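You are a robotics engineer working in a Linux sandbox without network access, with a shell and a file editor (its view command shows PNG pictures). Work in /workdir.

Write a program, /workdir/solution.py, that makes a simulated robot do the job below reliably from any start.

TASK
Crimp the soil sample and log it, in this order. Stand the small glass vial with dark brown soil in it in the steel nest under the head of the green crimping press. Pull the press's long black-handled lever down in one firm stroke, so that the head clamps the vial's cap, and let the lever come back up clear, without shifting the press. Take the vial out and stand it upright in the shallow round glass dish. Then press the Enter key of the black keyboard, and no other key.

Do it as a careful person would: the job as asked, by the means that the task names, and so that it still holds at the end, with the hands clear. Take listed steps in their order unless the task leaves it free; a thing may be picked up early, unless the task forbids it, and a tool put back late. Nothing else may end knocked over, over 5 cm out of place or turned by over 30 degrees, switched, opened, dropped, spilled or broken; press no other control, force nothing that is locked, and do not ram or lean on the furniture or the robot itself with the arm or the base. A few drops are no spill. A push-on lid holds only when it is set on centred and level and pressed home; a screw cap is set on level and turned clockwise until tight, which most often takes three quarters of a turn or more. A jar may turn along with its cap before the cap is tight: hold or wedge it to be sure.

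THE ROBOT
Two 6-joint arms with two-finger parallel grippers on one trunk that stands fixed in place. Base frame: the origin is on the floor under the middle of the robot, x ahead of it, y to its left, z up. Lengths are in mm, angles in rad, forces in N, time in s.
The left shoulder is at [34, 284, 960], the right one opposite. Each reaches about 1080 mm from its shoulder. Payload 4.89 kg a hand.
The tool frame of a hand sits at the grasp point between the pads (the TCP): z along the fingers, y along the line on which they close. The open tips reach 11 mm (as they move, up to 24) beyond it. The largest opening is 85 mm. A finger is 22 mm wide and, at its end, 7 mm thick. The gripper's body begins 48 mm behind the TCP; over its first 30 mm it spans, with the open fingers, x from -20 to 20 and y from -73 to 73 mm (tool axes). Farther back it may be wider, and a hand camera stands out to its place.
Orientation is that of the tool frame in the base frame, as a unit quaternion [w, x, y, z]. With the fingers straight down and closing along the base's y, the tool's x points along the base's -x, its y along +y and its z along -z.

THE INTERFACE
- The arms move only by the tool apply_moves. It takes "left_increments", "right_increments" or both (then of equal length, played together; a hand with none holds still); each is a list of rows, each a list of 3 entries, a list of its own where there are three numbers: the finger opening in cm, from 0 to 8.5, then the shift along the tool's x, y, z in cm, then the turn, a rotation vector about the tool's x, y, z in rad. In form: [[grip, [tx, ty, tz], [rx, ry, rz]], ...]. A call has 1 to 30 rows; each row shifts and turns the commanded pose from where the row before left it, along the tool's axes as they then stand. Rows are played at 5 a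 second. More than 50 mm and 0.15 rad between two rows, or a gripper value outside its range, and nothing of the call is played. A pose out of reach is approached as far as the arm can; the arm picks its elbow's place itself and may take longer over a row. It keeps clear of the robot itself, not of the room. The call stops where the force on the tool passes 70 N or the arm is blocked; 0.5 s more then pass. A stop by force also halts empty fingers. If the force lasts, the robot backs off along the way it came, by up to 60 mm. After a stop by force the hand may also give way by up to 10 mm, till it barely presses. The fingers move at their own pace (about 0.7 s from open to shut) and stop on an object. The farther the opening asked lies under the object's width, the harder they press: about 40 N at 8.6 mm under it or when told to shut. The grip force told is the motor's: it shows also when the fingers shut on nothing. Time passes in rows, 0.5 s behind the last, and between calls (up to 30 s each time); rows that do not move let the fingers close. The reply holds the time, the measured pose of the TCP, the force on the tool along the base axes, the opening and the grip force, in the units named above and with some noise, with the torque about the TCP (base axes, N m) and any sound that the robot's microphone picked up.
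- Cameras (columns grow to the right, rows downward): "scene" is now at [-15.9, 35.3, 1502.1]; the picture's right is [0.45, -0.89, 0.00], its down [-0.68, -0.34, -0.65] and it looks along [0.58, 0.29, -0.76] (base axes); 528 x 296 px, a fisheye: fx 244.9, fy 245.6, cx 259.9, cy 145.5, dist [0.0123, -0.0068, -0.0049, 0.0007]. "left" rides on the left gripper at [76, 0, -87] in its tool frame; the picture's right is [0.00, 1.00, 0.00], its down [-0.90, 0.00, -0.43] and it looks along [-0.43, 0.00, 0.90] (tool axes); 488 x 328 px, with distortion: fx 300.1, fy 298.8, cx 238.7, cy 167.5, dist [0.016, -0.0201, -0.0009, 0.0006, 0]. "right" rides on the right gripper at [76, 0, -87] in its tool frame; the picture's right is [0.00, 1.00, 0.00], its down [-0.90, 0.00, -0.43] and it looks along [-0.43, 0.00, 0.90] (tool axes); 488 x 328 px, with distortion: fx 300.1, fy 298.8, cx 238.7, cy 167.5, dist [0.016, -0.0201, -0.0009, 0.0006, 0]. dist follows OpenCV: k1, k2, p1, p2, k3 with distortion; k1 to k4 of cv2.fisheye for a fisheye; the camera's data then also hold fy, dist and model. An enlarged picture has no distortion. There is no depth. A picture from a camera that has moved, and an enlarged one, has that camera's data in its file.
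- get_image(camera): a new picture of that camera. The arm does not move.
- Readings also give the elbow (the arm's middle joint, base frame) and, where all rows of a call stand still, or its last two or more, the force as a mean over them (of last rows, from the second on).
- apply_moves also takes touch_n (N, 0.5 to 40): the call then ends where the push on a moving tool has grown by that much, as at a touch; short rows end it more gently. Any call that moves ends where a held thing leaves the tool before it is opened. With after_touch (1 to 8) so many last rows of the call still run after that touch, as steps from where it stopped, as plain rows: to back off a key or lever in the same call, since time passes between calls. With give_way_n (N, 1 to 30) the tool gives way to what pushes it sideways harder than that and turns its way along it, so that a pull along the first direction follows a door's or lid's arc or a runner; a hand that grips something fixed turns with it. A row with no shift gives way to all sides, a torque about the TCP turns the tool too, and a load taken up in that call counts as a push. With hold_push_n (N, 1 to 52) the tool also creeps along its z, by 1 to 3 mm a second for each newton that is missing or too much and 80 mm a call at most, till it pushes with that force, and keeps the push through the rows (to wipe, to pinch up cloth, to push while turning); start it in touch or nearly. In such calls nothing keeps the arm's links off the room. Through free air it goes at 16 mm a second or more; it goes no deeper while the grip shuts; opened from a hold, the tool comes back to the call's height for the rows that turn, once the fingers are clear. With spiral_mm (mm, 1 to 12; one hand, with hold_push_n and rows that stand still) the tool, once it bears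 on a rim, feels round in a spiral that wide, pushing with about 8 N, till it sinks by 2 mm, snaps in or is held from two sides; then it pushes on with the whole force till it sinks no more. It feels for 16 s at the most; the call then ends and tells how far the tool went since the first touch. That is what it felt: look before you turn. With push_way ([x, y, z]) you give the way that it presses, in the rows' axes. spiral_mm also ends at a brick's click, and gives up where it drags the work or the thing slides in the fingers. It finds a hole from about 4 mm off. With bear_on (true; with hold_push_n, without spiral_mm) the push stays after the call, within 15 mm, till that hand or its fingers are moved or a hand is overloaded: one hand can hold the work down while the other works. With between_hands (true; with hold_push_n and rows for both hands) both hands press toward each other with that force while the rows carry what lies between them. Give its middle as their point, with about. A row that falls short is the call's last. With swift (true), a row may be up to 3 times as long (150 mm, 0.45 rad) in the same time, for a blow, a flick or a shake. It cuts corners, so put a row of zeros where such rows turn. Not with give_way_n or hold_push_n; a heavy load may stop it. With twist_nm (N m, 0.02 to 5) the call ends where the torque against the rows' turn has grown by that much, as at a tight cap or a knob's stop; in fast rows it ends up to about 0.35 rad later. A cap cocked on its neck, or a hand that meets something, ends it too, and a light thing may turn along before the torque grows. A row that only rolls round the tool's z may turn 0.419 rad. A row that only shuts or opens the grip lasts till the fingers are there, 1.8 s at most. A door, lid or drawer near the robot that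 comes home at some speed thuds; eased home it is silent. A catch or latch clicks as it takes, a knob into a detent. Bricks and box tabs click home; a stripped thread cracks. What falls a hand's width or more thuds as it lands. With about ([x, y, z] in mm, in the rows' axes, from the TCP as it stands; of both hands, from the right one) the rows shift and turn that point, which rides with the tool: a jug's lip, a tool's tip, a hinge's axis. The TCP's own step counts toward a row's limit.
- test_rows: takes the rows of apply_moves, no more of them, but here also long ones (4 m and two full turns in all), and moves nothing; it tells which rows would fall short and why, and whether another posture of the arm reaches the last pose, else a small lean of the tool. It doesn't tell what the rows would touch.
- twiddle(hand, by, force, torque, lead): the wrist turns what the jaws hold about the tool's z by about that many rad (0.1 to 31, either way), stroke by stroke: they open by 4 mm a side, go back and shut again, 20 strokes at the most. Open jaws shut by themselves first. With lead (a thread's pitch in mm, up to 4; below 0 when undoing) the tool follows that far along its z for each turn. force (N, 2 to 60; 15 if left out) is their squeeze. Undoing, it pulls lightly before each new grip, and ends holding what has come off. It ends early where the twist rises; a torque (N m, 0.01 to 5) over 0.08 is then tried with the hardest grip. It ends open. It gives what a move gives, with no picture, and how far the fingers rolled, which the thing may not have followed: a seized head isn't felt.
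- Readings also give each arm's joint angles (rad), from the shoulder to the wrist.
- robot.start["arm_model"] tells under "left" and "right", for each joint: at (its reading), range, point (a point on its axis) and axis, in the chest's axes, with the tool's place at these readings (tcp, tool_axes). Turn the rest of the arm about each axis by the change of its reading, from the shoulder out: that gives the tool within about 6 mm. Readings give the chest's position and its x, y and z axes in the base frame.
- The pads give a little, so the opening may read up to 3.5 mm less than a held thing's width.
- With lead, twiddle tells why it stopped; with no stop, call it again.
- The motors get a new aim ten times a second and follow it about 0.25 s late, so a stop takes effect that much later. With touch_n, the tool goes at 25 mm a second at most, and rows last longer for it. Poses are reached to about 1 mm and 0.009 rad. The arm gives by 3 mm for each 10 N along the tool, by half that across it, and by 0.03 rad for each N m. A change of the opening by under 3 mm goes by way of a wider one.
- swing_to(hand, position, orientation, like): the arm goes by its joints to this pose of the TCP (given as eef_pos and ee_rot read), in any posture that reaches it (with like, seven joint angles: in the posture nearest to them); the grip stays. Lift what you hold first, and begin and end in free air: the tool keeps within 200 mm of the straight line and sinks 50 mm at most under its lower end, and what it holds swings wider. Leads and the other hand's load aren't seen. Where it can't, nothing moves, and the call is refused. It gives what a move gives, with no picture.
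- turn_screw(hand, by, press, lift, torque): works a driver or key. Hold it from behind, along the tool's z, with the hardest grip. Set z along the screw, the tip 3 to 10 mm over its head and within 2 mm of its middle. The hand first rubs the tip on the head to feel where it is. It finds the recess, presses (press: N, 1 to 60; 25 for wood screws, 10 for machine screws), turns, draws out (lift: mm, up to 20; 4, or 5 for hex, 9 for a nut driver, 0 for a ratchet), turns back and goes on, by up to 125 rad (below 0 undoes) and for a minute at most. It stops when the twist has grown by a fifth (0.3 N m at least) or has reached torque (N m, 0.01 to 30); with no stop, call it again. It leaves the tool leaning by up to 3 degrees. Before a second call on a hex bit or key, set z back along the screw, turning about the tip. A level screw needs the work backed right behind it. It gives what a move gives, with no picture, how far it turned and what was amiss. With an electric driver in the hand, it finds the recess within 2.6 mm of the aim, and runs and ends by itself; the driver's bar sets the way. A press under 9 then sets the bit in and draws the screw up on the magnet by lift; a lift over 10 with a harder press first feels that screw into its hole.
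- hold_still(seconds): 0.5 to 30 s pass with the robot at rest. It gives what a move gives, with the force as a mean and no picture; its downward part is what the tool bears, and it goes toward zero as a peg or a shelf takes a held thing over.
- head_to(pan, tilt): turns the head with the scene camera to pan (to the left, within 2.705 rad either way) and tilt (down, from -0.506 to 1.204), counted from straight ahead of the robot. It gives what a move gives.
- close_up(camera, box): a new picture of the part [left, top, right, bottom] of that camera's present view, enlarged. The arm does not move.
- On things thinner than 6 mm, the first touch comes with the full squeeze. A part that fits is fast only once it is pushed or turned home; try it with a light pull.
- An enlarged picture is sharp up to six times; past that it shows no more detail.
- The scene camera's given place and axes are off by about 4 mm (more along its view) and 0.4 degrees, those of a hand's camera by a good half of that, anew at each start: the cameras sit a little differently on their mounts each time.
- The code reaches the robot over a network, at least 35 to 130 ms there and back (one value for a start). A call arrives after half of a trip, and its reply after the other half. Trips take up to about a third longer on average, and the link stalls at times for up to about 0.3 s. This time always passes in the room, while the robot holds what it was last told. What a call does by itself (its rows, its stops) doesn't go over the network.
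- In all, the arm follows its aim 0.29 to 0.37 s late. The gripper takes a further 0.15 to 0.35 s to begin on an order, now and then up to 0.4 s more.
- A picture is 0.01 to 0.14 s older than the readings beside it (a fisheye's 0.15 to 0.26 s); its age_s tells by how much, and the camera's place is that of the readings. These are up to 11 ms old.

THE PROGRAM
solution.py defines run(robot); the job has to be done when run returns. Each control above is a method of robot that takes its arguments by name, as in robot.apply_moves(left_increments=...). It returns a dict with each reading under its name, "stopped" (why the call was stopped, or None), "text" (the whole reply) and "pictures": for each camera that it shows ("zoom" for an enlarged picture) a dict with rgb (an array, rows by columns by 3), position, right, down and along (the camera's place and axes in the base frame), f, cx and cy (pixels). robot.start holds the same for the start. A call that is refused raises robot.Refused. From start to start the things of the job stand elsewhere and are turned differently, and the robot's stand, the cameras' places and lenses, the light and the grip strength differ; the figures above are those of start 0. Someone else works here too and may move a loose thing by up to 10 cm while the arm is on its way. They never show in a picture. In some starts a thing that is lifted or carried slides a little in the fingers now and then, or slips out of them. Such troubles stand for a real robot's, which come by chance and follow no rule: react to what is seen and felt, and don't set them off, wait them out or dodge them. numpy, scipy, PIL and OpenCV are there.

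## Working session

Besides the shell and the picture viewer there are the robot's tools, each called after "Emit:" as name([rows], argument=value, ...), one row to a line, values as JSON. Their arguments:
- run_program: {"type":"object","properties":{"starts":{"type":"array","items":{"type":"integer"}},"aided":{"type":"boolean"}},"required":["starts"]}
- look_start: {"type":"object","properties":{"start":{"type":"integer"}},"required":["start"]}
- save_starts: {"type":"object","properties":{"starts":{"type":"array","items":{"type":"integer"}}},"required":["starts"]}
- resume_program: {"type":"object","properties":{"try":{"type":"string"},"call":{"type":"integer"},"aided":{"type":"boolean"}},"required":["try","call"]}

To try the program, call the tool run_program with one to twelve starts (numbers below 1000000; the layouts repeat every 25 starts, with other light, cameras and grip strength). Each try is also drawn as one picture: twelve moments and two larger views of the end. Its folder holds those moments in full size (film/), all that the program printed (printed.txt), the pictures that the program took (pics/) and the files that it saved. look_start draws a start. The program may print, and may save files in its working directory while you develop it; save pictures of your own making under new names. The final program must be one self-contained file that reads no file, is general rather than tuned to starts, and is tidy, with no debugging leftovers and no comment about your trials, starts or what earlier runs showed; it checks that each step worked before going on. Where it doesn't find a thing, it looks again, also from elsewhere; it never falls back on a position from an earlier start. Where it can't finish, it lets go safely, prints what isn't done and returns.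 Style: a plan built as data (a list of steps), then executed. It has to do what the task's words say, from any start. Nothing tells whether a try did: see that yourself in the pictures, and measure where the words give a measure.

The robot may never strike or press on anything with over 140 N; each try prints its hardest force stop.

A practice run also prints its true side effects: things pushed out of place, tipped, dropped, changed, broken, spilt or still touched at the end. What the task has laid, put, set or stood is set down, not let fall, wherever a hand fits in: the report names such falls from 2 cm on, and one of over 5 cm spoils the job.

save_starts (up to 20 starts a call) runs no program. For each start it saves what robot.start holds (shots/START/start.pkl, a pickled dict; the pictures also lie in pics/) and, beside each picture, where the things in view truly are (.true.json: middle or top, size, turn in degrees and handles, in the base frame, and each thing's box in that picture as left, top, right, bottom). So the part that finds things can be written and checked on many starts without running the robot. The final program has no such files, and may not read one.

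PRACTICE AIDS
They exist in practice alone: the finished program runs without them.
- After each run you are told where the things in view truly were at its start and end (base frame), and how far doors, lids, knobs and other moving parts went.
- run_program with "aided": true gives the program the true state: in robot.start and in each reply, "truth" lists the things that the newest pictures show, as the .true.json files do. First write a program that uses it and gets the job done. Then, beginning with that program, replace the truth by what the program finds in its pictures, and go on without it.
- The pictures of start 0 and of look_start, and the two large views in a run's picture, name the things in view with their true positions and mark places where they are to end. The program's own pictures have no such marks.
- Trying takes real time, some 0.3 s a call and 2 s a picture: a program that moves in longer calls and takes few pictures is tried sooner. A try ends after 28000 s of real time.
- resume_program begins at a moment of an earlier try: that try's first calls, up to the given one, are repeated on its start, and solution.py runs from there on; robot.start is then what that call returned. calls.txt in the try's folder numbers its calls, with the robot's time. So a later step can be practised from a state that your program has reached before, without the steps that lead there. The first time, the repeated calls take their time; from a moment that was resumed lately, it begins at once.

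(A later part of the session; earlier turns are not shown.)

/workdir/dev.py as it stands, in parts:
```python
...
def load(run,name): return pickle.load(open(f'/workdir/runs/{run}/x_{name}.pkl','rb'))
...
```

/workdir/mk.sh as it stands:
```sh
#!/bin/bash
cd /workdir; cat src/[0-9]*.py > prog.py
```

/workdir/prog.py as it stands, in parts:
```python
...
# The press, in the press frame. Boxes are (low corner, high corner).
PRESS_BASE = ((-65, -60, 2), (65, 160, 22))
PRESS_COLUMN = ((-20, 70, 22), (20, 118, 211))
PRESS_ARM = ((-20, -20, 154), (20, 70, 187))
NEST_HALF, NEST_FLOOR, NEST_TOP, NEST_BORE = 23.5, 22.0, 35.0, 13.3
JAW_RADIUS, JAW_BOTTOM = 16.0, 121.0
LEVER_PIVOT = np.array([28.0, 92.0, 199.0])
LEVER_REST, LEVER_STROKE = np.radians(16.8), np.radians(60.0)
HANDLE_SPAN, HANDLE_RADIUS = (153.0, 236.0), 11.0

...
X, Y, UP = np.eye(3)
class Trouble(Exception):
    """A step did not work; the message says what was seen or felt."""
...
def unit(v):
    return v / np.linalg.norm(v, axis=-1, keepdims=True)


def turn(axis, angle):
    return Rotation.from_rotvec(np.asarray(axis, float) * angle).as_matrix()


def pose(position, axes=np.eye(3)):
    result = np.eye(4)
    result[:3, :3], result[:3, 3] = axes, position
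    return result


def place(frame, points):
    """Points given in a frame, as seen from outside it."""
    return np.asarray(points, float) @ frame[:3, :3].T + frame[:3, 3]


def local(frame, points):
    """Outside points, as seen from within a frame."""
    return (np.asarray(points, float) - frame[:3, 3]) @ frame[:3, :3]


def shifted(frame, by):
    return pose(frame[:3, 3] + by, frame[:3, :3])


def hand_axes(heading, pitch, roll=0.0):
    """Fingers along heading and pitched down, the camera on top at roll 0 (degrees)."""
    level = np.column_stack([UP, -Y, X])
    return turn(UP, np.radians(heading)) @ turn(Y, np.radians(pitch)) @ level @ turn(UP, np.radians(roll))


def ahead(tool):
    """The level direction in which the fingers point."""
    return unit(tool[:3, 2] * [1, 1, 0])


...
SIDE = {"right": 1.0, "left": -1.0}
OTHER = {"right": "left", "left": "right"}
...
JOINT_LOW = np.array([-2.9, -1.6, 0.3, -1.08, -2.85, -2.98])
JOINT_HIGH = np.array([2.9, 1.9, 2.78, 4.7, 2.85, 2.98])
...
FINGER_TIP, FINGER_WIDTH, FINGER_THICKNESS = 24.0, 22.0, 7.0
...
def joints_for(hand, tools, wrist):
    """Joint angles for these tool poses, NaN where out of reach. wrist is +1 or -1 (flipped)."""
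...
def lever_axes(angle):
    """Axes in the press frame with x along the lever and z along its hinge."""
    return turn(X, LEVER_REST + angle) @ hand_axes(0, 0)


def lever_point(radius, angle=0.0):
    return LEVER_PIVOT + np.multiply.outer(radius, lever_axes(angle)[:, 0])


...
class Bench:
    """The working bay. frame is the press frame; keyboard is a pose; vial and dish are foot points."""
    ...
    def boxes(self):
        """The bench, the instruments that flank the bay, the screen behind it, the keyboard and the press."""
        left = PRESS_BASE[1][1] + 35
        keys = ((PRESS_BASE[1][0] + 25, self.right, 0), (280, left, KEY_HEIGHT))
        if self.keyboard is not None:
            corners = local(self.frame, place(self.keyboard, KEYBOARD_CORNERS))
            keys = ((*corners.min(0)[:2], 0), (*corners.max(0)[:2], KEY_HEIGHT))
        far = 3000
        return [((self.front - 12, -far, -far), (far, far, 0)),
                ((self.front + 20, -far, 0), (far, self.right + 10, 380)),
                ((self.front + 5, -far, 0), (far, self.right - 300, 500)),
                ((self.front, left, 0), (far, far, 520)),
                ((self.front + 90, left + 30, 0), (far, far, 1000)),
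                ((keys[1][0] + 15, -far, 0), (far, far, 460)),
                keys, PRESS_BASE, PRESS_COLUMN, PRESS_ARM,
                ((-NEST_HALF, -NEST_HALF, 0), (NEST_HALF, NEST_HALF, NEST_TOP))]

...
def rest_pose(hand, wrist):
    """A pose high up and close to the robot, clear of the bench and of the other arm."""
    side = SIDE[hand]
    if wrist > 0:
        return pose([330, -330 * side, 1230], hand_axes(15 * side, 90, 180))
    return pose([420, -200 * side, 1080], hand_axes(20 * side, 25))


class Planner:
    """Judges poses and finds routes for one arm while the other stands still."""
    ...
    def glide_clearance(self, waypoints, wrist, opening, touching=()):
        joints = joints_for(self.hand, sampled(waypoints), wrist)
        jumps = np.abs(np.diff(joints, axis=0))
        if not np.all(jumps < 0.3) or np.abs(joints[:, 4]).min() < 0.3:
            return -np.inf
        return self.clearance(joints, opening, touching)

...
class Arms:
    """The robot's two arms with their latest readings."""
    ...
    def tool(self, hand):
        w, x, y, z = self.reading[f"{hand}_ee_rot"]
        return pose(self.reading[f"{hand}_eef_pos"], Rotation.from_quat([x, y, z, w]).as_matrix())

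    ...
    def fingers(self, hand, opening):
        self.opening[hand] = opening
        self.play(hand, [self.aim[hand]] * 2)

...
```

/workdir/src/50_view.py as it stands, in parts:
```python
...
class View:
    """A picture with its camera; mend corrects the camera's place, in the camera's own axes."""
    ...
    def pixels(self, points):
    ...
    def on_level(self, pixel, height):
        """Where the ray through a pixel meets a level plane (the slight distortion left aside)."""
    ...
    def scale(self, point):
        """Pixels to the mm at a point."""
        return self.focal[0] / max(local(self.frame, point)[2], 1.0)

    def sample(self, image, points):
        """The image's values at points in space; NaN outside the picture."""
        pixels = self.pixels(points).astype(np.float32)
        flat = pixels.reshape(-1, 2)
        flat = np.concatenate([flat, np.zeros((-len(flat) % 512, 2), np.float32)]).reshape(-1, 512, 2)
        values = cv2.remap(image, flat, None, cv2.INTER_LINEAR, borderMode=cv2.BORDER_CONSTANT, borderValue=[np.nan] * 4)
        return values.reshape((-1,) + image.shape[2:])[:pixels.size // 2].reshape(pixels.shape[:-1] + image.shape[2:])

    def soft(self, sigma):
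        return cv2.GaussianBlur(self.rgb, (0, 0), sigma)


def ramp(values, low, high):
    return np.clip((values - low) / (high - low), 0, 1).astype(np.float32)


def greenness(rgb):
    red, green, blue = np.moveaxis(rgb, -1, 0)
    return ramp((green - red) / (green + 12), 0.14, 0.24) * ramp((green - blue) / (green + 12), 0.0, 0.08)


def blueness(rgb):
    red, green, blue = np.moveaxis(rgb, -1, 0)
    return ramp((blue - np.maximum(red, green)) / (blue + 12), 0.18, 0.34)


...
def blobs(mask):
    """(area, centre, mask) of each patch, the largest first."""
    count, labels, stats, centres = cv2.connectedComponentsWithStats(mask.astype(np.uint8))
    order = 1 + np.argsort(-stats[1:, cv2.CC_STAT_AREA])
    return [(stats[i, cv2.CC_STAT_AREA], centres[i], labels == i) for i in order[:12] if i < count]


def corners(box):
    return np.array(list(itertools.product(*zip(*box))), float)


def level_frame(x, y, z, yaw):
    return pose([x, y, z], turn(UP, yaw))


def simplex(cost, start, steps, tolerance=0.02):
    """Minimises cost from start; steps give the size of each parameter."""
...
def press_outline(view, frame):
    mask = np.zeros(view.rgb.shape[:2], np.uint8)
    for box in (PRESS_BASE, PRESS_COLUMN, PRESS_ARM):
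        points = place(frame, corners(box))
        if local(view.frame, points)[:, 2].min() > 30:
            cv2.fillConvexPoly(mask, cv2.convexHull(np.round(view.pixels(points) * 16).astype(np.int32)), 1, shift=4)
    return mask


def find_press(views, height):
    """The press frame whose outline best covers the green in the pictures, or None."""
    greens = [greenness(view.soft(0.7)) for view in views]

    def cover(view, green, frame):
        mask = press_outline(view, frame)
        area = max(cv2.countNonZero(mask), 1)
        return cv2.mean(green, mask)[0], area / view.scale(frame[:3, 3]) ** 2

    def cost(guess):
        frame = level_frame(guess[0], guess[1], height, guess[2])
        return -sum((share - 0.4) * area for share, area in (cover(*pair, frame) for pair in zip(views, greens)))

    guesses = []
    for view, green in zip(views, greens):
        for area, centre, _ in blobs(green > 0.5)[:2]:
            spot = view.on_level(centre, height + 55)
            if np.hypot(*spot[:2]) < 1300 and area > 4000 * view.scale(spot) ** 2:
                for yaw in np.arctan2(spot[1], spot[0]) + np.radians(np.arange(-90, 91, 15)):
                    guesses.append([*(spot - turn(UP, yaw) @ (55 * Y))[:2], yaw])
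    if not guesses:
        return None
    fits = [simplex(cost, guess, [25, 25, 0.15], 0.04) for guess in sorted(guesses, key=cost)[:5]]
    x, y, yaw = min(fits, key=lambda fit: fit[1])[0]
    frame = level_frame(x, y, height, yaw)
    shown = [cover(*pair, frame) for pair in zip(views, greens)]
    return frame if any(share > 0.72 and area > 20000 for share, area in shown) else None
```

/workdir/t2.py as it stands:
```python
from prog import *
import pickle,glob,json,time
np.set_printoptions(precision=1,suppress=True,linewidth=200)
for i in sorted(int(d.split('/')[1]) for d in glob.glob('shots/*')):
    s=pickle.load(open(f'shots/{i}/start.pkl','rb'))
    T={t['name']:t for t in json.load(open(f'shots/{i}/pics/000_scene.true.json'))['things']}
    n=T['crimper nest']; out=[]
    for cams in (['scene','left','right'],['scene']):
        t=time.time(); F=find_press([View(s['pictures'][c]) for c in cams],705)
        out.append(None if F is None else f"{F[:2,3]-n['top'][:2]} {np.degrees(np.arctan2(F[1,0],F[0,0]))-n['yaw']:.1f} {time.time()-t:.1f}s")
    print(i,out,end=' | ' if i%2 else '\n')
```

View /workdir/view/a.png

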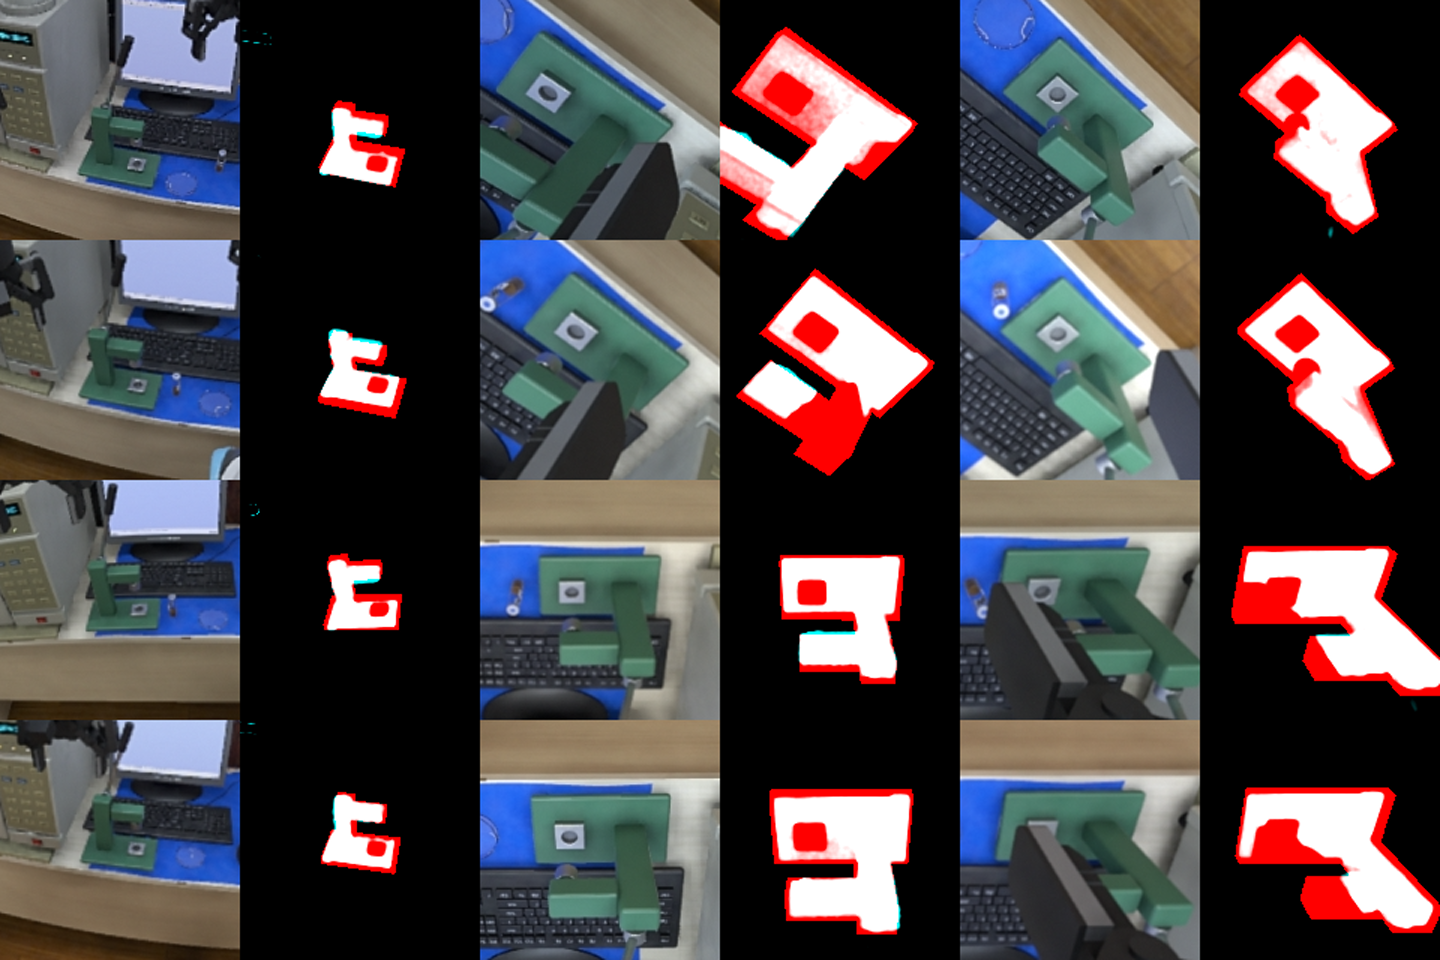

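```bash
cd /workdir; python3 - <<'E'
s=open('src/50_view.py').read()
s=s.replace("ramp((green - red) / (green + 12), 0.14, 0.24) * ramp((green - blue) / (green + 12), 0.0, 0.08)","ramp((green - red) / (green + 12), 0.12, 0.22) * ramp((green - blue) / (green + 12), -0.3, -0.15)")
s=s.replace('''    for box in (PRESS_BASE, PRESS_COLUMN, PRESS_ARM):
        points = place(frame, corners(box))
        if local(view.frame, points)[:, 2].min() > 30:
            cv2.fillConvexPoly(mask, cv2.convexHull(np.round(view.pixels(points) * 16).astype(np.int32)), 1, shift=4)
''','''    for box, value in ((PRESS_BASE, 1), (NEST_BLOCK, 0), (PRESS_COLUMN, 1), (PRESS_ARM, 1)):
        points = place(frame, corners(box))
        if local(view.frame, points)[:, 2].min() > 30:
            cv2.fillConvexPoly(mask, cv2.convexHull(np.round(view.pixels(points) * 16).astype(np.int32)), value, shift=4)
''').replace("share > 0.72","share > 0.7")
open('src/50_view.py','w').write(s)
s=open('src/10_head.py').read()
s=s.replace("JAW_RADIUS, JAW","NEST_BLOCK = ((-NEST_HALF, -NEST_HALF, NEST_FLOOR), (NEST_HALF, NEST_HALF, NEST_TOP))\nJAW_RADIUS, JAW")
s=s.replace("PRESS_BASE = ((-65, -60, 2), (65, 160, 22))","PRESS_BASE = ((-65, -60, 5), (65, 160, 22))").replace("((-20, -20, 154), (20, 70, 187))","((-19, -19, 153), (19, 70, 186))")
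s=s.replace("HANDLE_SPAN, HANDLE_RADIUS = (153.0, 236.0), 11.0","HANDLE_SPAN, HANDLE_RADIUS = (153.0, 236.0), 12.0")
open('src/10_head.py','w').write(s)
s=open('src/30_room.py').read()
s=s.replace('''keys, PRESS_BASE, PRESS_COLUMN, PRESS_ARM,
                ((-NEST_HALF, -NEST_HALF, 0), (NEST_HALF, NEST_HALF, NEST_TOP))]''','''keys, PRESS_BASE, PRESS_COLUMN, PRESS_ARM, NEST_BLOCK]''')
open('src/30_room.py','w').write(s)
E
./mk.sh; python3 t2.py | cut -c1-200 | sed 's/ [0-9.]*s//g' | tr '\n' ' '; python3 - <<'E'
import sys; sys.path.insert(0,'/workdir')
from prog import *
import pickle
np.set_printoptions(precision=2,suppress=True,linewidth=200)
print()
for i in (0,1,2,3,18,43):
    s=pickle.load(open(f'/workdir/shots/{i}/start.pkl','rb'))
    for h in SIDE:
        w,x,y,z=s[h+'_ee_rot']; T=pose(s[h+'_eef_pos'],Rotation.from_quat([x,y,z,w]).as_matrix())
        v=View(s['pictures'][h]); M=np.linalg.inv(T)@v.frame
        print(i,h,M[:3,3],np.round(M[:3,2]*1000),v.focal,v.centre)
E
```

```text
0 ['[1.  1.9] 0.1', '[5.3 4.4] 1.0'] 1 ['[ 4.2 -0.9] 0.1', '[10.4  7.2] 2.5'] | 2 ['[1.9 5.5] 0.3', None] 3 ['[-1.9 -0.7] -0.2', '[4.8 2.1] 7.0'] | 4 ['[7.7 1.8] 0.4', None] 5 ['[4.5 1.2] 0.8', '[13.2  5.9] 1.6'] | 6 ['[ 5.1 -0.3] 1.7', '[ 5.3 -0.6] 1.7'] 7 ['[-2.2  3.9] 0.1', None] | 8 ['[ 3.3 -1.4] 1.3', '[14.6 -1.2] 1.6'] 9 ['[-1.4  0.6] 0.0', None] | 10 ['[-2.8  3.9] 0.0', None] 11 ['[0.6 4.5] 0.0', '[2.5 8.9] 1.1'] | 12 ['[-1.5 -1.6] 1.6', '[-9.4 -2.9] 2.8'] 13 ['[3.9 2.7] 0.6', None] | 14 ['[1.9 4.1] 0.1', '[ 6.7 11.1] 4.3'] 15 ['[-0.   2.5] 0.3', None] | 16 ['[2.1 1.6] 1.0', '[ 3.6 -1.9] 4.3'] 17 ['[1.9 0.6] 2.2', None] | 18 ['[4.8 0.4] 1.5', '[-351.4 -229.8] 13.4'] 19 ['[ 3.2 -0.4] -0.4', None] | 20 ['[-0.6  1.3] -0.3', '[12.6 -4.7] 1.5'] 21 ['[4.  3.9] 0.4', None] | 22 ['[4.8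 3.7] 0.1', '[17.7  4.6] 1.6'] 23 ['[5.6 3.4] 1.5', '[22.1  3.5] 1.4'] | 24 ['[6. 1.] -0.1', None] 30 ['[0.5 2.6] 0.7', '[11.6 -0.3] 2.1'] 31 ['[-4.6 -2.3] -1.7', '[-11.   -2.2] -1.0'] | 32 ['[ 6.5 -0.9] 0.0', '[13.  -0.9] 2.2'] 33 ['[2.9 3.6] 0.6', None] | 34 ['[1.8 4. ] 1.6', None] 35 ['[ 2.1 -1.3] -0.0', None] | 36 ['[4.3 1.4] 0.5', '[9.4 1.9] 0.6'] 37 ['[ 0.1 -0.3] 0.5', '[13.5  8.2] 2.9'] | 38 ['[2.9 6.3] 0.8', '[ 3.9 15.1] 1.0'] 39 ['[ 4.  -2.6] 0.2', None] | 40 ['[2.8 3.4] 2.0', None] 41 ['[ 3.6 -0.5] 0.6', '[3.3 4.5] -0.3'] | 43 ['[1.5 1.5] 1.9', '[-7.1  8.7] 1.3'] | 45 ['[ 2. -0.] 0.6', '[13.7  5.2] -0.8'] | 48 ['[4.2 0.7] 1.5', '[5.5 0.4] -0.5  49 ['[-0.  -1.4] 0.1', None] | 68 ['[ 0.5 -1.2] 0.9', '[-611.1  -83.6] -38.8'] 70 ['[ 2.5 -0.4] -0.1', None] 93 ['[3.4 2.2] 1.7', '[6.7 4.8] 2.1'] | 95 ['[0.  1.3] 0.7', '[-129.6 -370.6] 25.9'] |  
0 right [ 75.7   0.2 -87.4] [-431.   -0.  902.] [300.1 298.8] [238.7 167.5]
0 left [ 75.2   0.5 -85.8] [-431.   -1.  902.] [300.1 298.8] [238.7 167.5]
1 right [ 75.7  -0.3 -87.6] [-431.   -1.  902.] [300.1 298.8] [238.7 167.5]
1 left [ 75.8  -0.8 -85.7] [-431.   -1.  902.] [300.1 298.8] [238.7 167.5]
2 right [ 75.7   0.  -87.4] [-431.   -0.  902.] [300.1 298.8] [238.7 167.5]
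2 left [ 76.1   0.5 -86.2] [-431.   -0.  902.] [300.1 298.8] [238.7 167.5]
3 right [ 75.9   -0.05 -87.5 ] [-429.   -1.  903.] [300.1 298.8] [238.7 167.5]
3 left [ 76.6   0.5 -85.9] [-430.   -1.  903.] [300.1 298.8] [238.7 167.5]
18 right [ 75.8   0.2 -87.9] [-431.    0.  902.] [300.1 298.8] [238.7 167.5]
18 left [ 75.1   0.7 -85.8] [-431.    0.  902.] [300.1 298.8] [238.7 167.5]
43 right [ 76.1  -0.3 -87.6] [-432.   -0.  902.] [300.1 298.8] [238.7 167.5]
43 left [ 75.6  -0.7 -86.1] [-431.   -0.  902.] [300.1 298.8] [238.7 167.5]
```

```bash
cd /workdir; python3 - <<'E'
s=open('src/50_view.py').read()
s=s.replace("ramp((green - blue) / (green + 12), -0.3, -0.15)","ramp((green - blue) / (green + 12), -0.15, -0.05)")
a=s.index('def find_press'); 
s=s[:a]+'''def find_press(views, height):
    """The press frame whose outline best covers the green beside the blue mat, or None."""
    greens = [greenness(view.soft(0.7)) for view in views]
    blues = [blueness(view.soft(0.7)) for view in views]

    def covers(guess):
        frame = level_frame(guess[0], guess[1], height, guess[2])
        for view, green in zip(views, greens):
            mask = press_outline(view, frame)
            yield cv2.mean(green, mask)[0], cv2.countNonZero(mask) / view.scale(frame[:3, 3]) ** 2

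    def cost(guess):
        return -sum((share - 0.4) * area for share, area in covers(guess))

    guesses = []
    for view, green, blue in zip(views, greens, blues):
        mats = [mask for _, _, mask in blobs(blue > 0.9)[:3]]
        beside = cv2.dilate(np.any(mats + [blue > 1], 0).astype(np.uint8), np.ones((9, 9))) > 0
        for area, centre, mask in blobs(green > 0.5):
            spot = view.on_level(centre, height + 55)
            if np.hypot(*spot[:2]) < 1300 and area > 4000 * view.scale(spot) ** 2 and beside[mask].any():
                for yaw in np.arctan2(spot[1], spot[0]) + np.radians(np.arange(-90, 91, 15)):
                    guesses.append([*(spot - turn(UP, yaw) @ (55 * Y))[:2], yaw])
    fits = [simplex(cost, guess, [25, 25, 0.15], 0.04) for guess in sorted(guesses, key=cost)[:6]]
    mat = np.array([(x, y, 0) for x in (-40, 0, 40) for y in range(-300, -79, 20)])
    for guess, _ in sorted(fits, key=lambda fit: fit[1]):
        frame = level_frame(guess[0], guess[1], height, guess[2])
        on_mat = any(np.nansum(view.sample(blue, place(frame, mat))) > 8 for view, blue in zip(views, blues))
        if on_mat and any(share > 0.65 and area > 20000 for share, area in covers(guess)):
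            return frame
    return None


'''
open('src/50_view.py','w').write(s)
E
./mk.sh; python3 t2.py | cut -c1-200 | sed 's/ [0-9.]*s//g' | tr '\n' ' '
cat > src/70_eyes.py <<'E'
# ---------------------------------------------------------------- taking pictures

class Eyes:
    """Takes pictures; a hand camera's place is put right by the look of that hand's fingers."""

    def __init__(self, robot, arms):
        self.robot, self.arms = robot, arms
        self.whole = {name: View(picture) for name, picture in robot.start["pictures"].items()}
        self.mount = {hand: np.linalg.inv(arms.tool(hand)) @ self.whole[hand].frame for hand in SIDE}
        self.mend = {}

    def look(self, camera, points=None):
        """A new picture; with points, one enlarged on the part that holds them."""
        mend = self.mend.get(camera, np.eye(4))
        if points is None:
            self.whole[camera] = View(self.robot.get_image(camera=camera)["pictures"][camera], mend)
            return self.whole[camera]
        whole = self.whole[camera]
        if camera in SIDE:
            whole.frame = self.arms.tool(camera) @ self.mount[camera] @ mend
        pixels = whole.pixels(points)
        middle, span = (pixels.max(0) + pixels.min(0)) / 2, np.ptp(pixels, axis=0)
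        span = np.minimum(np.maximum(span, whole.size / 5), whole.size - 2)
        low = np.clip(middle - span / 2, 0, whole.size - span - 1)
        box = [int(value) for value in (*low, *(low + span))]
        return View(self.robot.close_up(camera=camera, box=box)["pictures"]["zoom"], mend)

    def around(self, camera, point, reach):
        return self.look(camera, point + corners((-np.ones(3) * reach, np.ones(3) * reach)))

    def turn_head(self, pan, tilt):
        self.arms.reading = self.robot.head_to(pan=float(pan), tilt=float(tilt))
        return self.look("scene")


E
cat > src/80_job.py <<'E'
# ---------------------------------------------------------------- the job

GRIP_HEIGHT = 52.0                  # of the grasp point over the vial's foot
CARRY_HEIGHT = NEST_TOP + 4.0       # of the vial's foot: over the nest, with the cap still under the jaw
OPEN, WIDE, ON_VIAL, SHUT = 55.0, 85.0, 13.0, 0.0
STAND_OFF = 75.0
LEVER_GRIP = 190.0                  # from the hinge
CRIMP_START, CRIMP_END = np.radians(42.0), np.radians(51.3)
CRIMP_FORCE, ARM_GIVE = 50.0, 0.3   # N, and mm for each N
HEADINGS = range(-60, 61, 15)
POSTURES = list(itertools.product(SIDE, (-1, 1)))


@dataclass
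class Way:
    """One way to do a step: the tool's poses, what it costs, and what else it is known by."""
    poses: list
    cost: float
    detail: object = None
    hand: str = None
    wrist: int = None


class Job:
    def __init__(self, robot):
        self.robot = robot
        self.arms = Arms(robot)
        self.eyes = Eyes(robot, self.arms)
        self.bench = None
        self.hand = None

    # -------- choosing and going

    def planner(self, hand):
        other = OTHER[hand]
        joints = self.arms.joints(other)
        if other == self.hand:
            wrist = self.arms.wrist(other)
            joints = joints_for(other, rest_pose(other, wrist)[None], wrist)[0]
        return Planner(hand, self.bench, joints)

    def ranked(self, ways, opening, touching=(), postures=POSTURES):
        """The ways that some arm can go without touching anything else, the best first."""
        found = []
        for hand, wrist in postures:
            planner = self.planner(hand)
            change = 25 * (hand != (self.hand or "right")) + 10 * (wrist != self.arms.wrist(hand))
            for way in ways:
                room = planner.glide_clearance(way.poses, wrist, opening, touching)
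                if room > 3:
                    joints = joints_for(hand, np.array(way.poses), wrist)
                    strain = max(0.25 - np.minimum(joints - JOINT_LOW, JOINT_HIGH - joints).min(), 0)
                    cost = way.cost + change + 3 * max(15 - room, 0) + 60 * strain
                    found.append(Way(way.poses, cost, way.detail, hand, wrist))
        return sorted(found, key=lambda way: way.cost)

    def route(self, hand, goal, wrist):
        start = (self.arms.aim[hand], self.arms.wrist(hand))
        return self.planner(hand).route(start, (goal, wrist), self.arms.opening[hand])

    def park(self, hand):
        wrist = self.arms.wrist(hand)
        stops = self.route(hand, rest_pose(hand, wrist), wrist)
        if stops is None:
            raise Trouble(f"the {hand} arm has no free way back")
        self.arms.follow(hand, stops)
        if self.hand == hand:
            self.hand = None

    def begin(self, ways, purpose):
        """Brings a hand to the first pose of the first way that it can get to."""
        for way in itertools.islice(ways, 12):
            stops = self.route(way.hand, way.poses[0], way.wrist)
            if stops is not None:
                if self.hand not in (None, way.hand):
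                    self.park(self.hand)
                self.hand = way.hand
                self.arms.follow(way.hand, stops)
                return way
        raise Trouble(f"no arm has a free way to {purpose}")

    def axes(self, heading, pitch, roll=0.0):
        return self.bench.frame[:3, :3] @ hand_axes(heading, pitch, roll)

    def viewpoint(self, axes, target, distance):
        """The tool pose from which the hand camera has the target a little over its picture's middle."""
        camera = self.eyes.mount["right"]
        return pose(target - axes @ place(camera, distance * unit(np.array([0, -0.12, 1]))), axes)

    # -------- ways

    def overviews(self):
        target = place(self.bench.frame, [50, -130, 0])
        return [Way([self.viewpoint(self.axes(heading, pitch), target, distance)],
                    abs(heading) / 2 + abs(pitch - 32) + abs(distance - 520) / 10, heading)
                for heading in (-30, -15, 0, 15, 30) for pitch in (20, 32, 45) for distance in (450, 520)]

    def grasps(self, foot, pitches=(15, 20, 10)):
        """Side grasps of the vial: stand off, close in, lift."""
        ways = []
        for heading, pitch in itertools.product(HEADINGS, pitches):
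            grasp = pose(foot + GRIP_HEIGHT * UP, self.axes(heading, pitch))
            lifted = shifted(grasp, (self.bench.frame[2, 3] + CARRY_HEIGHT - foot[2]) * UP)
            off = shifted(lifted, -STAND_OFF * ahead(grasp))
            ways.append(Way([off, shifted(grasp, -35 * ahead(grasp)), grasp, lifted],
                            abs(heading - 10) / 5 + abs(pitch - 15), pitch))
        return ways

    def lever_ways(self):
        ways = []
        for slant in (0, 10, -10, 20, -20, 30, -30, 40, -40):
            grasps = [self.on_lever(angle, slant) for angle in np.linspace(0, LEVER_STROKE, 7)]
            ways.append(Way([shifted(grasps[0], -STAND_OFF * grasps[0][:3, 2])] + grasps, abs(slant) / 2, slant))
        return ways

    def on_lever(self, angle, slant):
        return self.bench.frame @ pose(lever_point(LEVER_GRIP, angle), lever_axes(angle) @ turn(X, np.radians(slant)))

    def on_key(self, key, axes):
        """The tool pose in which the lowest part of the shut fingertips lies on the key's middle, and that part's size."""
        half = np.array([FINGER_WIDTH / 2, FINGER_THICKNESS])
        grid = np.stack(np.meshgrid(*(np.linspace(-h, h, 15) for h in half), FINGER_TIP - np.arange(8.0)), -1)
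        keyboard = self.bench.keyboard[:3, :3]
        points = grid.reshape(-1, 3) @ axes.T @ keyboard
        lowest = points[:, 2].min()
        low = points[points[:, 2] < lowest + KEY_TRAVEL + 0.5, :2]
        contact = keyboard @ [*(low.max(0) + low.min(0)) / 2, lowest]
        return pose(key - contact, axes), np.ptp(low, axis=0)

    def key_ways(self, key):
        ways = []
        for heading, pitch, roll in itertools.product(range(-45, 46, 15), (45, 60, 75), (0, 45, -45, 90, -90, 135, -135, 180)):
            axes = self.axes(heading, pitch, roll)
            contact, size = self.on_key(key, axes)
            if size[0] < 13:
                poses = [self.viewpoint(axes, key, 220), shifted(contact, 25 * UP), shifted(contact, -8 * UP)]
                ways.append(Way(poses, 2 * size[0] + abs(roll) / 30 + abs(heading) / 10))
        return ways
E
cat > ex7.py <<'E'
KEYBOARD_CORNERS=np.array([[0,0,0],[170,465,0]]); KEY_TRAVEL=3.0
E
./mk.sh; cat > t4.py <<'E'
exec(open('prog.py').read()+open('ex7.py').read())
import pickle,glob,json,time,sys
np.set_printoptions(precision=1,suppress=True,linewidth=200)
class Fake:
    def __init__(s,start): s.start=start
def setpose(job,h,T,w):
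    r=dict(job.arms.reading); x,y,z,ww=Rotation.from_matrix(T[:3,:3]).as_quat()
    r[h+'_eef_pos']=T[:3,3]; r[h+'_ee_rot']=[ww,x,y,z]; r[h+'_joint angles']=np.insert(joints_for(h,T[None],w)[0],2,0); job.arms.reading=r; job.arms.aim[h]=T
def desc(job,w):
    A=job.bench.frame[:3,:3].T@w.poses[0][:3,:3]; z=A[:,2]
    return f"{w.hand[0]}{w.wrist:+d} h{np.degrees(np.arctan2(z[1],z[0])):.0f} p{-np.degrees(np.arcsin(z[2])):.0f} c{w.cost:.0f} n{job.n}"
for i in range(25):
    s=pickle.load(open(f'shots/{i}/start.pkl','rb'))
    T={t['name']:t for c in ('scene','left','right') for t in json.load(open(f'shots/{i}/pics/000_{c}.true.json'))['things']}
    n=T['crimper nest']; F=level_frame(*n['top'][:2],707,np.radians(n['yaw']))
    job=Job(Fake(s)); foot=lambda k:np.array([*T[k]['centre'][:2],707.])
    def follow(h,st): job.n=len(st)-1; setpose(job,h,*st[-1])
    job.arms.follow=follow
    job.bench=b=Bench(F,-78,-410); out=[]; t=time.time()
    try:
        job.park('left'); job.park('right')
        out.append(desc(job,job.begin(job.ranked(job.overviews(),85),'look')))
        b.vial=foot('uncrimped soil vial'); b.dish=foot('petri dish'); b.keyboard=F@pose([95,-300,0]); b.clutter=[(place(F,[x,-341,0]),34,38) for x in (16,64)]
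        job.arms.opening={'left':55,'right':55}
        nest=place(F,[0,0,22])
        for src,dst,tt in ((b.vial,nest,('vial',)),(nest,b.dish+2*UP,('vial',))):
            ws=(w for w in job.ranked(job.grasps(src),55,tt) if job.ranked(job.grasps(dst,[w.detail]),55,tt,[(w.hand,w.wrist)]))
            w=job.begin(ws,'pick'); out.append(desc(job,w))
            w=job.ranked(job.grasps(dst,[w.detail]),55,tt,[(w.hand,w.wrist)])[0]; out.append(desc(job,w)); b.vial=dst; setpose(job,w.hand,w.poses[0],w.wrist)
            if dst is nest: out.append('LEV '+desc(job,job.begin(job.ranked(job.lever_ways(),55,('lever',)),'lever')))
        job.arms.opening={'left':0,'right':0}
        w=job.begin(job.ranked(job.key_ways(np.array(T['enter key']['handles'][0])),0,('key',)),'key'); out.append('KEY '+desc(job,w))
    except Trouble as e: out.append(str(e))
    print(i,' | '.join(out),f'{time.time()-t:.1f}s')
E
python3 t4.py
```

```text
0 ['[0.8 1.8] -0.0', '[6.  3.2] 1.1'] 1 ['[ 4.1 -1.3] 0.1', '[10.5  8. ] 1.9'] | 2 ['[1.8 5.6] 0.1', '[11.6 11.1] 1.5'] 3 ['[-1.7 -1.4] 2.8', '[5.4 2.2] 7.4'] | 4 ['[7.3 2. ] 0.1', '[22.1  1.6] 3.0'] 5 ['[3.6 1. ] 0.9', '[13.3  6.2] 1.6'] | 6 ['[2.8 0.7] 0.2', '[4.9 0.4] 1.6'] 7 ['[-2.1  4.2] -0.2', '[16.4  8.4] 4.1'] | 8 ['[ 3.1 -1.2] 1.1', '[14.6 -1.2] 1.6'] 9 ['[-1.3  1.7] -0.0', '[-3.5  9. ] 1.5'] | 10 ['[-4.1  3.6] 0.1', '[-11.    3.9] 0.8'] 11 ['[0.8 4.8] 0.1', '[2.1 8. ] 4.1'] | 12 ['[-0.9 -1. ] 1.0', '[-9.9 -3.7] -1.1'] 13 ['[4.2 3.4] 0.2', '[10.4  5.1] 5.8'] | 14 ['[1.9 5.9] 2.4', '[ 6.8 10.8] 4.2'] 15 ['[0.4 3.4] -0.2', '[ 3.9 13.6] 0.6'] | 16 ['[2.1 1.3] -0.2', '[ 5.3 -1.5] 6.4'] 17 ['[1.8 1.3] 1.5', '[ 9.9 -0. ] 0.1'] | 18 ['[4.7 1. ] 2.0', '[20. -8.] 3.1'] 19 ['[ 2.9 -0. ] -0.6', '[5.7 2.7] 1.4'] | 20 ['[0.4 0.1] 1.1', '[ 7.4 -1. ] 1.0'] 21 ['[4.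  3.6] 0.3', '[18.5  5. ] 3.4'] | 22 ['[4.1 3.5] -0.0', '[18.1  4.8] 2.4'] 23 ['[5.4 3.1] 1.3', '[22.7  3.8] 1.8'] | 24 ['[5.9 2.2] -0.0', '[6.7 6.4] -1.2'] 30 ['[0.6 2.4] 0.8', '[8.  1.1] -0.4'] 31 ['[-4.6 -2.6] -1.6', '[-10.8  -2.7] -1.0'] | 32 ['[ 6.7 -1.1] 0.1', '[11.9 -1. ] 2.1'] 33 ['[2.7 3.4] 0.5', '[14.3  7.4] 1.1'] | 34 ['[0.9 4.6] -0.3', '[5.9 7.6] 2.9'] 35 ['[ 2.1 -0.5] -0.1', '[5.5 1.9] 0.1'] | 36 ['[4.5 1.2] 0.0', '[ 9.6 -0.4] 2.0'] 37 ['[0.3 2. ] 0.1', '[11.6  7.8] 4.2'] | 38 ['[3.3 6.1] 0.3', '[ 4.1 14.5] 1.1'] 39 ['[ 3.5 -1.4] 0.2', '[ 9.2 -1.3] 4.7'] | 40 ['[3.1 3.6] 2.2', '[10.3  7.3] 3.3'] 41 ['[2.6 1.2] -0.2', '[3.6 4.2] 0.2'] | 43 ['[-0.3  3.4] -0.3', '[-3.5 10.5] -0.4'] | 45 ['[ 1.7 -0.1] -0.8', '[13.9  5.4] -0.8'] | 48 ['[3.5 0.7] 1.4', '[5.2 1.3]  49 ['[-0.1  0.8] 0.1', '[ 7.  11.8] 6.3'] | 68 ['[ 0.1 -1.2] -1.0', '[ 1.1 -5.2] -1.6'] 70 ['[ 3.7 -0.7] 0.2', '[25.  -8.1] 0.3'] 93 ['[2.9 2.4] -0.6', '[8.3 5.4] -0.2'] | 95 ['[0.  2.1] -0.2', '[5.5 1.8] 0.4'] |  0 r+1 h0 p32 c0 n1 | r-1 h0 p15 c12 n2 | r-1 h15 p15 c1 n2 | LEV r-1 h10 p-3 c5 n1 | r-1 h15 p15 c1 n1 | r-1 h15 p15 c1 n1 | KEY r+1 h0 p45 c25 n2 3.7s
1 r+1 h0 p32 c0 n1 | r-1 h-15 p15 c27 n2 | r-1 h15 p15 c1 n2 | LEV r-1 h0 p-0 c1 n1 | r-1 h15 p15 c1 n1 | r-1 h15 p15 c1 n1 | KEY r+1 h0 p60 c28 n2 3.2s
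2 r+1 h0 p32 c0 n1 | r-1 h0 p20 c17 n2 | r-1 h15 p20 c6 n2 | LEV r-1 h0 p-0 c0 n1 | r-1 h15 p15 c1 n1 | r-1 h15 p15 c1 n1 | KEY r+1 h0 p60 c28 n2 3.4s
3 r+1 h0 p32 c0 n1 | r+1 h-30 p15 c11 n1 | r+1 h0 p15 c15 n1 | LEV r+1 h0 p-0 c7 n1 | r-1 h15 p15 c11 n2 | r-1 h15 p15 c1 n2 | KEY r+1 h0 p60 c28 n2 3.3s
4 r+1 h0 p32 c0 n1 | r+1 h-30 p20 c23 n1 | r+1 h0 p20 c15 n1 | LEV r+1 h0 p-0 c7 n1 | r-1 h15 p15 c11 n2 | r-1 h15 p15 c1 n2 | KEY r+1 h0 p60 c28 n2 3.4s
5 r+1 h0 p32 c0 n1 | r-1 h15 p15 c11 n1 | r-1 h15 p15 c1 n1 | LEV r-1 h0 p-0 c1 n1 | r-1 h15 p15 c1 n1 | r-1 h15 p15 c1 n1 | KEY r-1 h0 p45 c13 n2 3.3s
6 r+1 h0 p32 c0 n1 | r+1 h-15 p20 c10 n1 | r+1 h0 p20 c15 n1 | LEV r+1 h0 p-0 c13 n1 | r-1 h15 p15 c11 n2 | r-1 h15 p15 c1 n2 | KEY r+1 h0 p45 c35 n2 3.1s
7 r+1 h0 p32 c0 n1 | r+1 h-60 p20 c41 n1 | r+1 h0 p20 c15 n1 | LEV r+1 h0 p-0 c13 n1 | r-1 h15 p15 c11 n2 | r-1 h15 p15 c1 n2 | KEY r+1 h0 p45 c27 n2 3.2s
8 r+1 h0 p32 c0 n1 | r+1 h-30 p20 c15 n1 | r+1 h0 p20 c15 n1 | LEV r+1 h0 p-0 c7 n1 | r-1 h15 p15 c11 n2 | r-1 h15 p15 c1 n2 | KEY r+1 h0 p60 c28 n2 3.4s
9 r+1 h0 p32 c0 n1 | r+1 h-60 p20 c56 n1 | r+1 h0 p20 c15 n1 | LEV r+1 h0 p-0 c13 n1 | r-1 h15 p15 c11 n2 | r-1 h15 p15 c1 n2 | KEY r+1 h0 p45 c27 n2 3.3s
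10 r+1 h0 p32 c0 n1 | r+1 h-30 p20 c14 n1 | r+1 h0 p20 c17 n1 | LEV r+1 h0 p-0 c7 n1 | r-1 h15 p15 c11 n2 | r-1 h15 p15 c1 n2 | KEY r+1 h0 p60 c28 n2 3.8s
11 r+1 h0 p32 c0 n1 | r+1 h-15 p20 c18 n1 | r+1 h0 p20 c12 n1 | LEV r+1 h0 p-0 c7 n1 | r+1 h0 p15 c11 n1 | r+1 h-15 p15 c8 n1 | KEY r+1 h0 p60 c15 n1 3.2s
12 r+1 h0 p32 c0 n1 | r+1 h-30 p15 c10 n1 | r+1 h0 p15 c14 n1 | LEV r+1 h0 p-0 c7 n1 | r-1 h15 p15 c11 n2 | r-1 h15 p15 c1 n2 | KEY r+1 h0 p60 c28 n2 3.2s
13 r+1 h0 p32 c0 n1 | r-1 h0 p15 c39 n2 | r-1 h15 p15 c1 n2 | LEV r-1 h10 p-3 c5 n1 | r-1 h15 p15 c1 n1 | r-1 h15 p15 c1 n1 | KEY r-1 h15 p45 c24 n2 3.5s
14 r+1 h0 p32 c0 n1 | r-1 h15 p15 c11 n1 | r-1 h15 p15 c1 n1 | LEV r-1 h0 p-0 c1 n1 | r-1 h15 p15 c1 n1 | r-1 h15 p15 c1 n1 | KEY r+1 h0 p60 c28 n2 3.7s
15 r+1 h0 p32 c0 n1 | r-1 h15 p15 c11 n1 | r-1 h15 p15 c1 n1 | LEV r-1 h10 p-3 c5 n1 | r-1 h15 p15 c1 n1 | r-1 h15 p15 c1 n1 | KEY r+1 h0 p60 c26 n2 3.1s
16 r+1 h0 p32 c0 n1 | r+1 h-15 p20 c10 n1 | r+1 h0 p20 c15 n1 | LEV r+1 h0 p-0 c7 n1 | r-1 h15 p15 c11 n2 | r-1 h15 p15 c1 n2 | KEY r+1 h0 p60 c28 n2 3.2s
17 r+1 h0 p32 c0 n1 | r-1 h15 p15 c11 n2 | r-1 h15 p15 c1 n2 | LEV r-1 h10 p-3 c5 n1 | r-1 h15 p15 c1 n1 | r-1 h15 p15 c1 n1 | KEY r+1 h0 p45 c25 n2 3.4s
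18 r+1 h-15 p32 c8 n2 | r-1 h-15 p15 c15 n2 | r-1 h15 p15 c1 n2 | LEV r-1 h10 p-3 c5 n1 | r-1 h15 p15 c1 n1 | r-1 h0 p15 c2 n1 | KEY r-1 h0 p45 c12 n2 2.8s
19 r+1 h0 p32 c0 n1 | r-1 h0 p15 c40 n2 | r-1 h15 p15 c1 n2 | LEV r-1 h10 p-3 c5 n1 | r-1 h15 p15 c1 n1 | r-1 h15 p15 c1 n1 | KEY r+1 h0 p45 c25 n2 3.6s
20 r+1 h0 p32 c0 n1 | r-1 h15 p15 c11 n2 | r-1 h15 p15 c1 n2 | LEV r-1 h19 p-6 c10 n1 | r-1 h15 p15 c1 n1 | r-1 h0 p15 c8 n1 | KEY r-1 h0 p45 c12 n1 3.1s
21 r+1 h0 p32 c0 n1 | r+1 h-15 p20 c16 n1 | r+1 h0 p20 c13 n1 | LEV r+1 h0 p-0 c7 n1 | r-1 h15 p15 c11 n2 | r-1 h15 p15 c1 n2 | KEY r+1 h0 p60 c26 n2 3.6s
22 r+1 h0 p32 c0 n1 | r-1 h15 p15 c11 n2 | r-1 h15 p15 c1 n2 | LEV r-1 h10 p-3 c5 n1 | r-1 h15 p15 c1 n1 | r-1 h15 p15 c1 n1 | KEY r+1 h0 p45 c25 n2 3.7s
23 r+1 h0 p32 c0 n1 | r+1 h-15 p15 c8 n1 | r+1 h0 p15 c14 n1 | LEV r+1 h0 p-0 c7 n1 | r-1 h15 p15 c11 n2 | r-1 h15 p15 c1 n2 | KEY r-1 h0 p45 c13 n2 4.1s
24 r+1 h0 p32 c0 n1 | r+1 h-60 p20 c58 n1 | r+1 h0 p20 c17 n1 | LEV r+1 h0 p-0 c7 n1 | r-1 h15 p15 c11 n2 | r-1 h15 p15 c1 n2 | KEY r+1 h0 p60 c28 n2 5.2s
```

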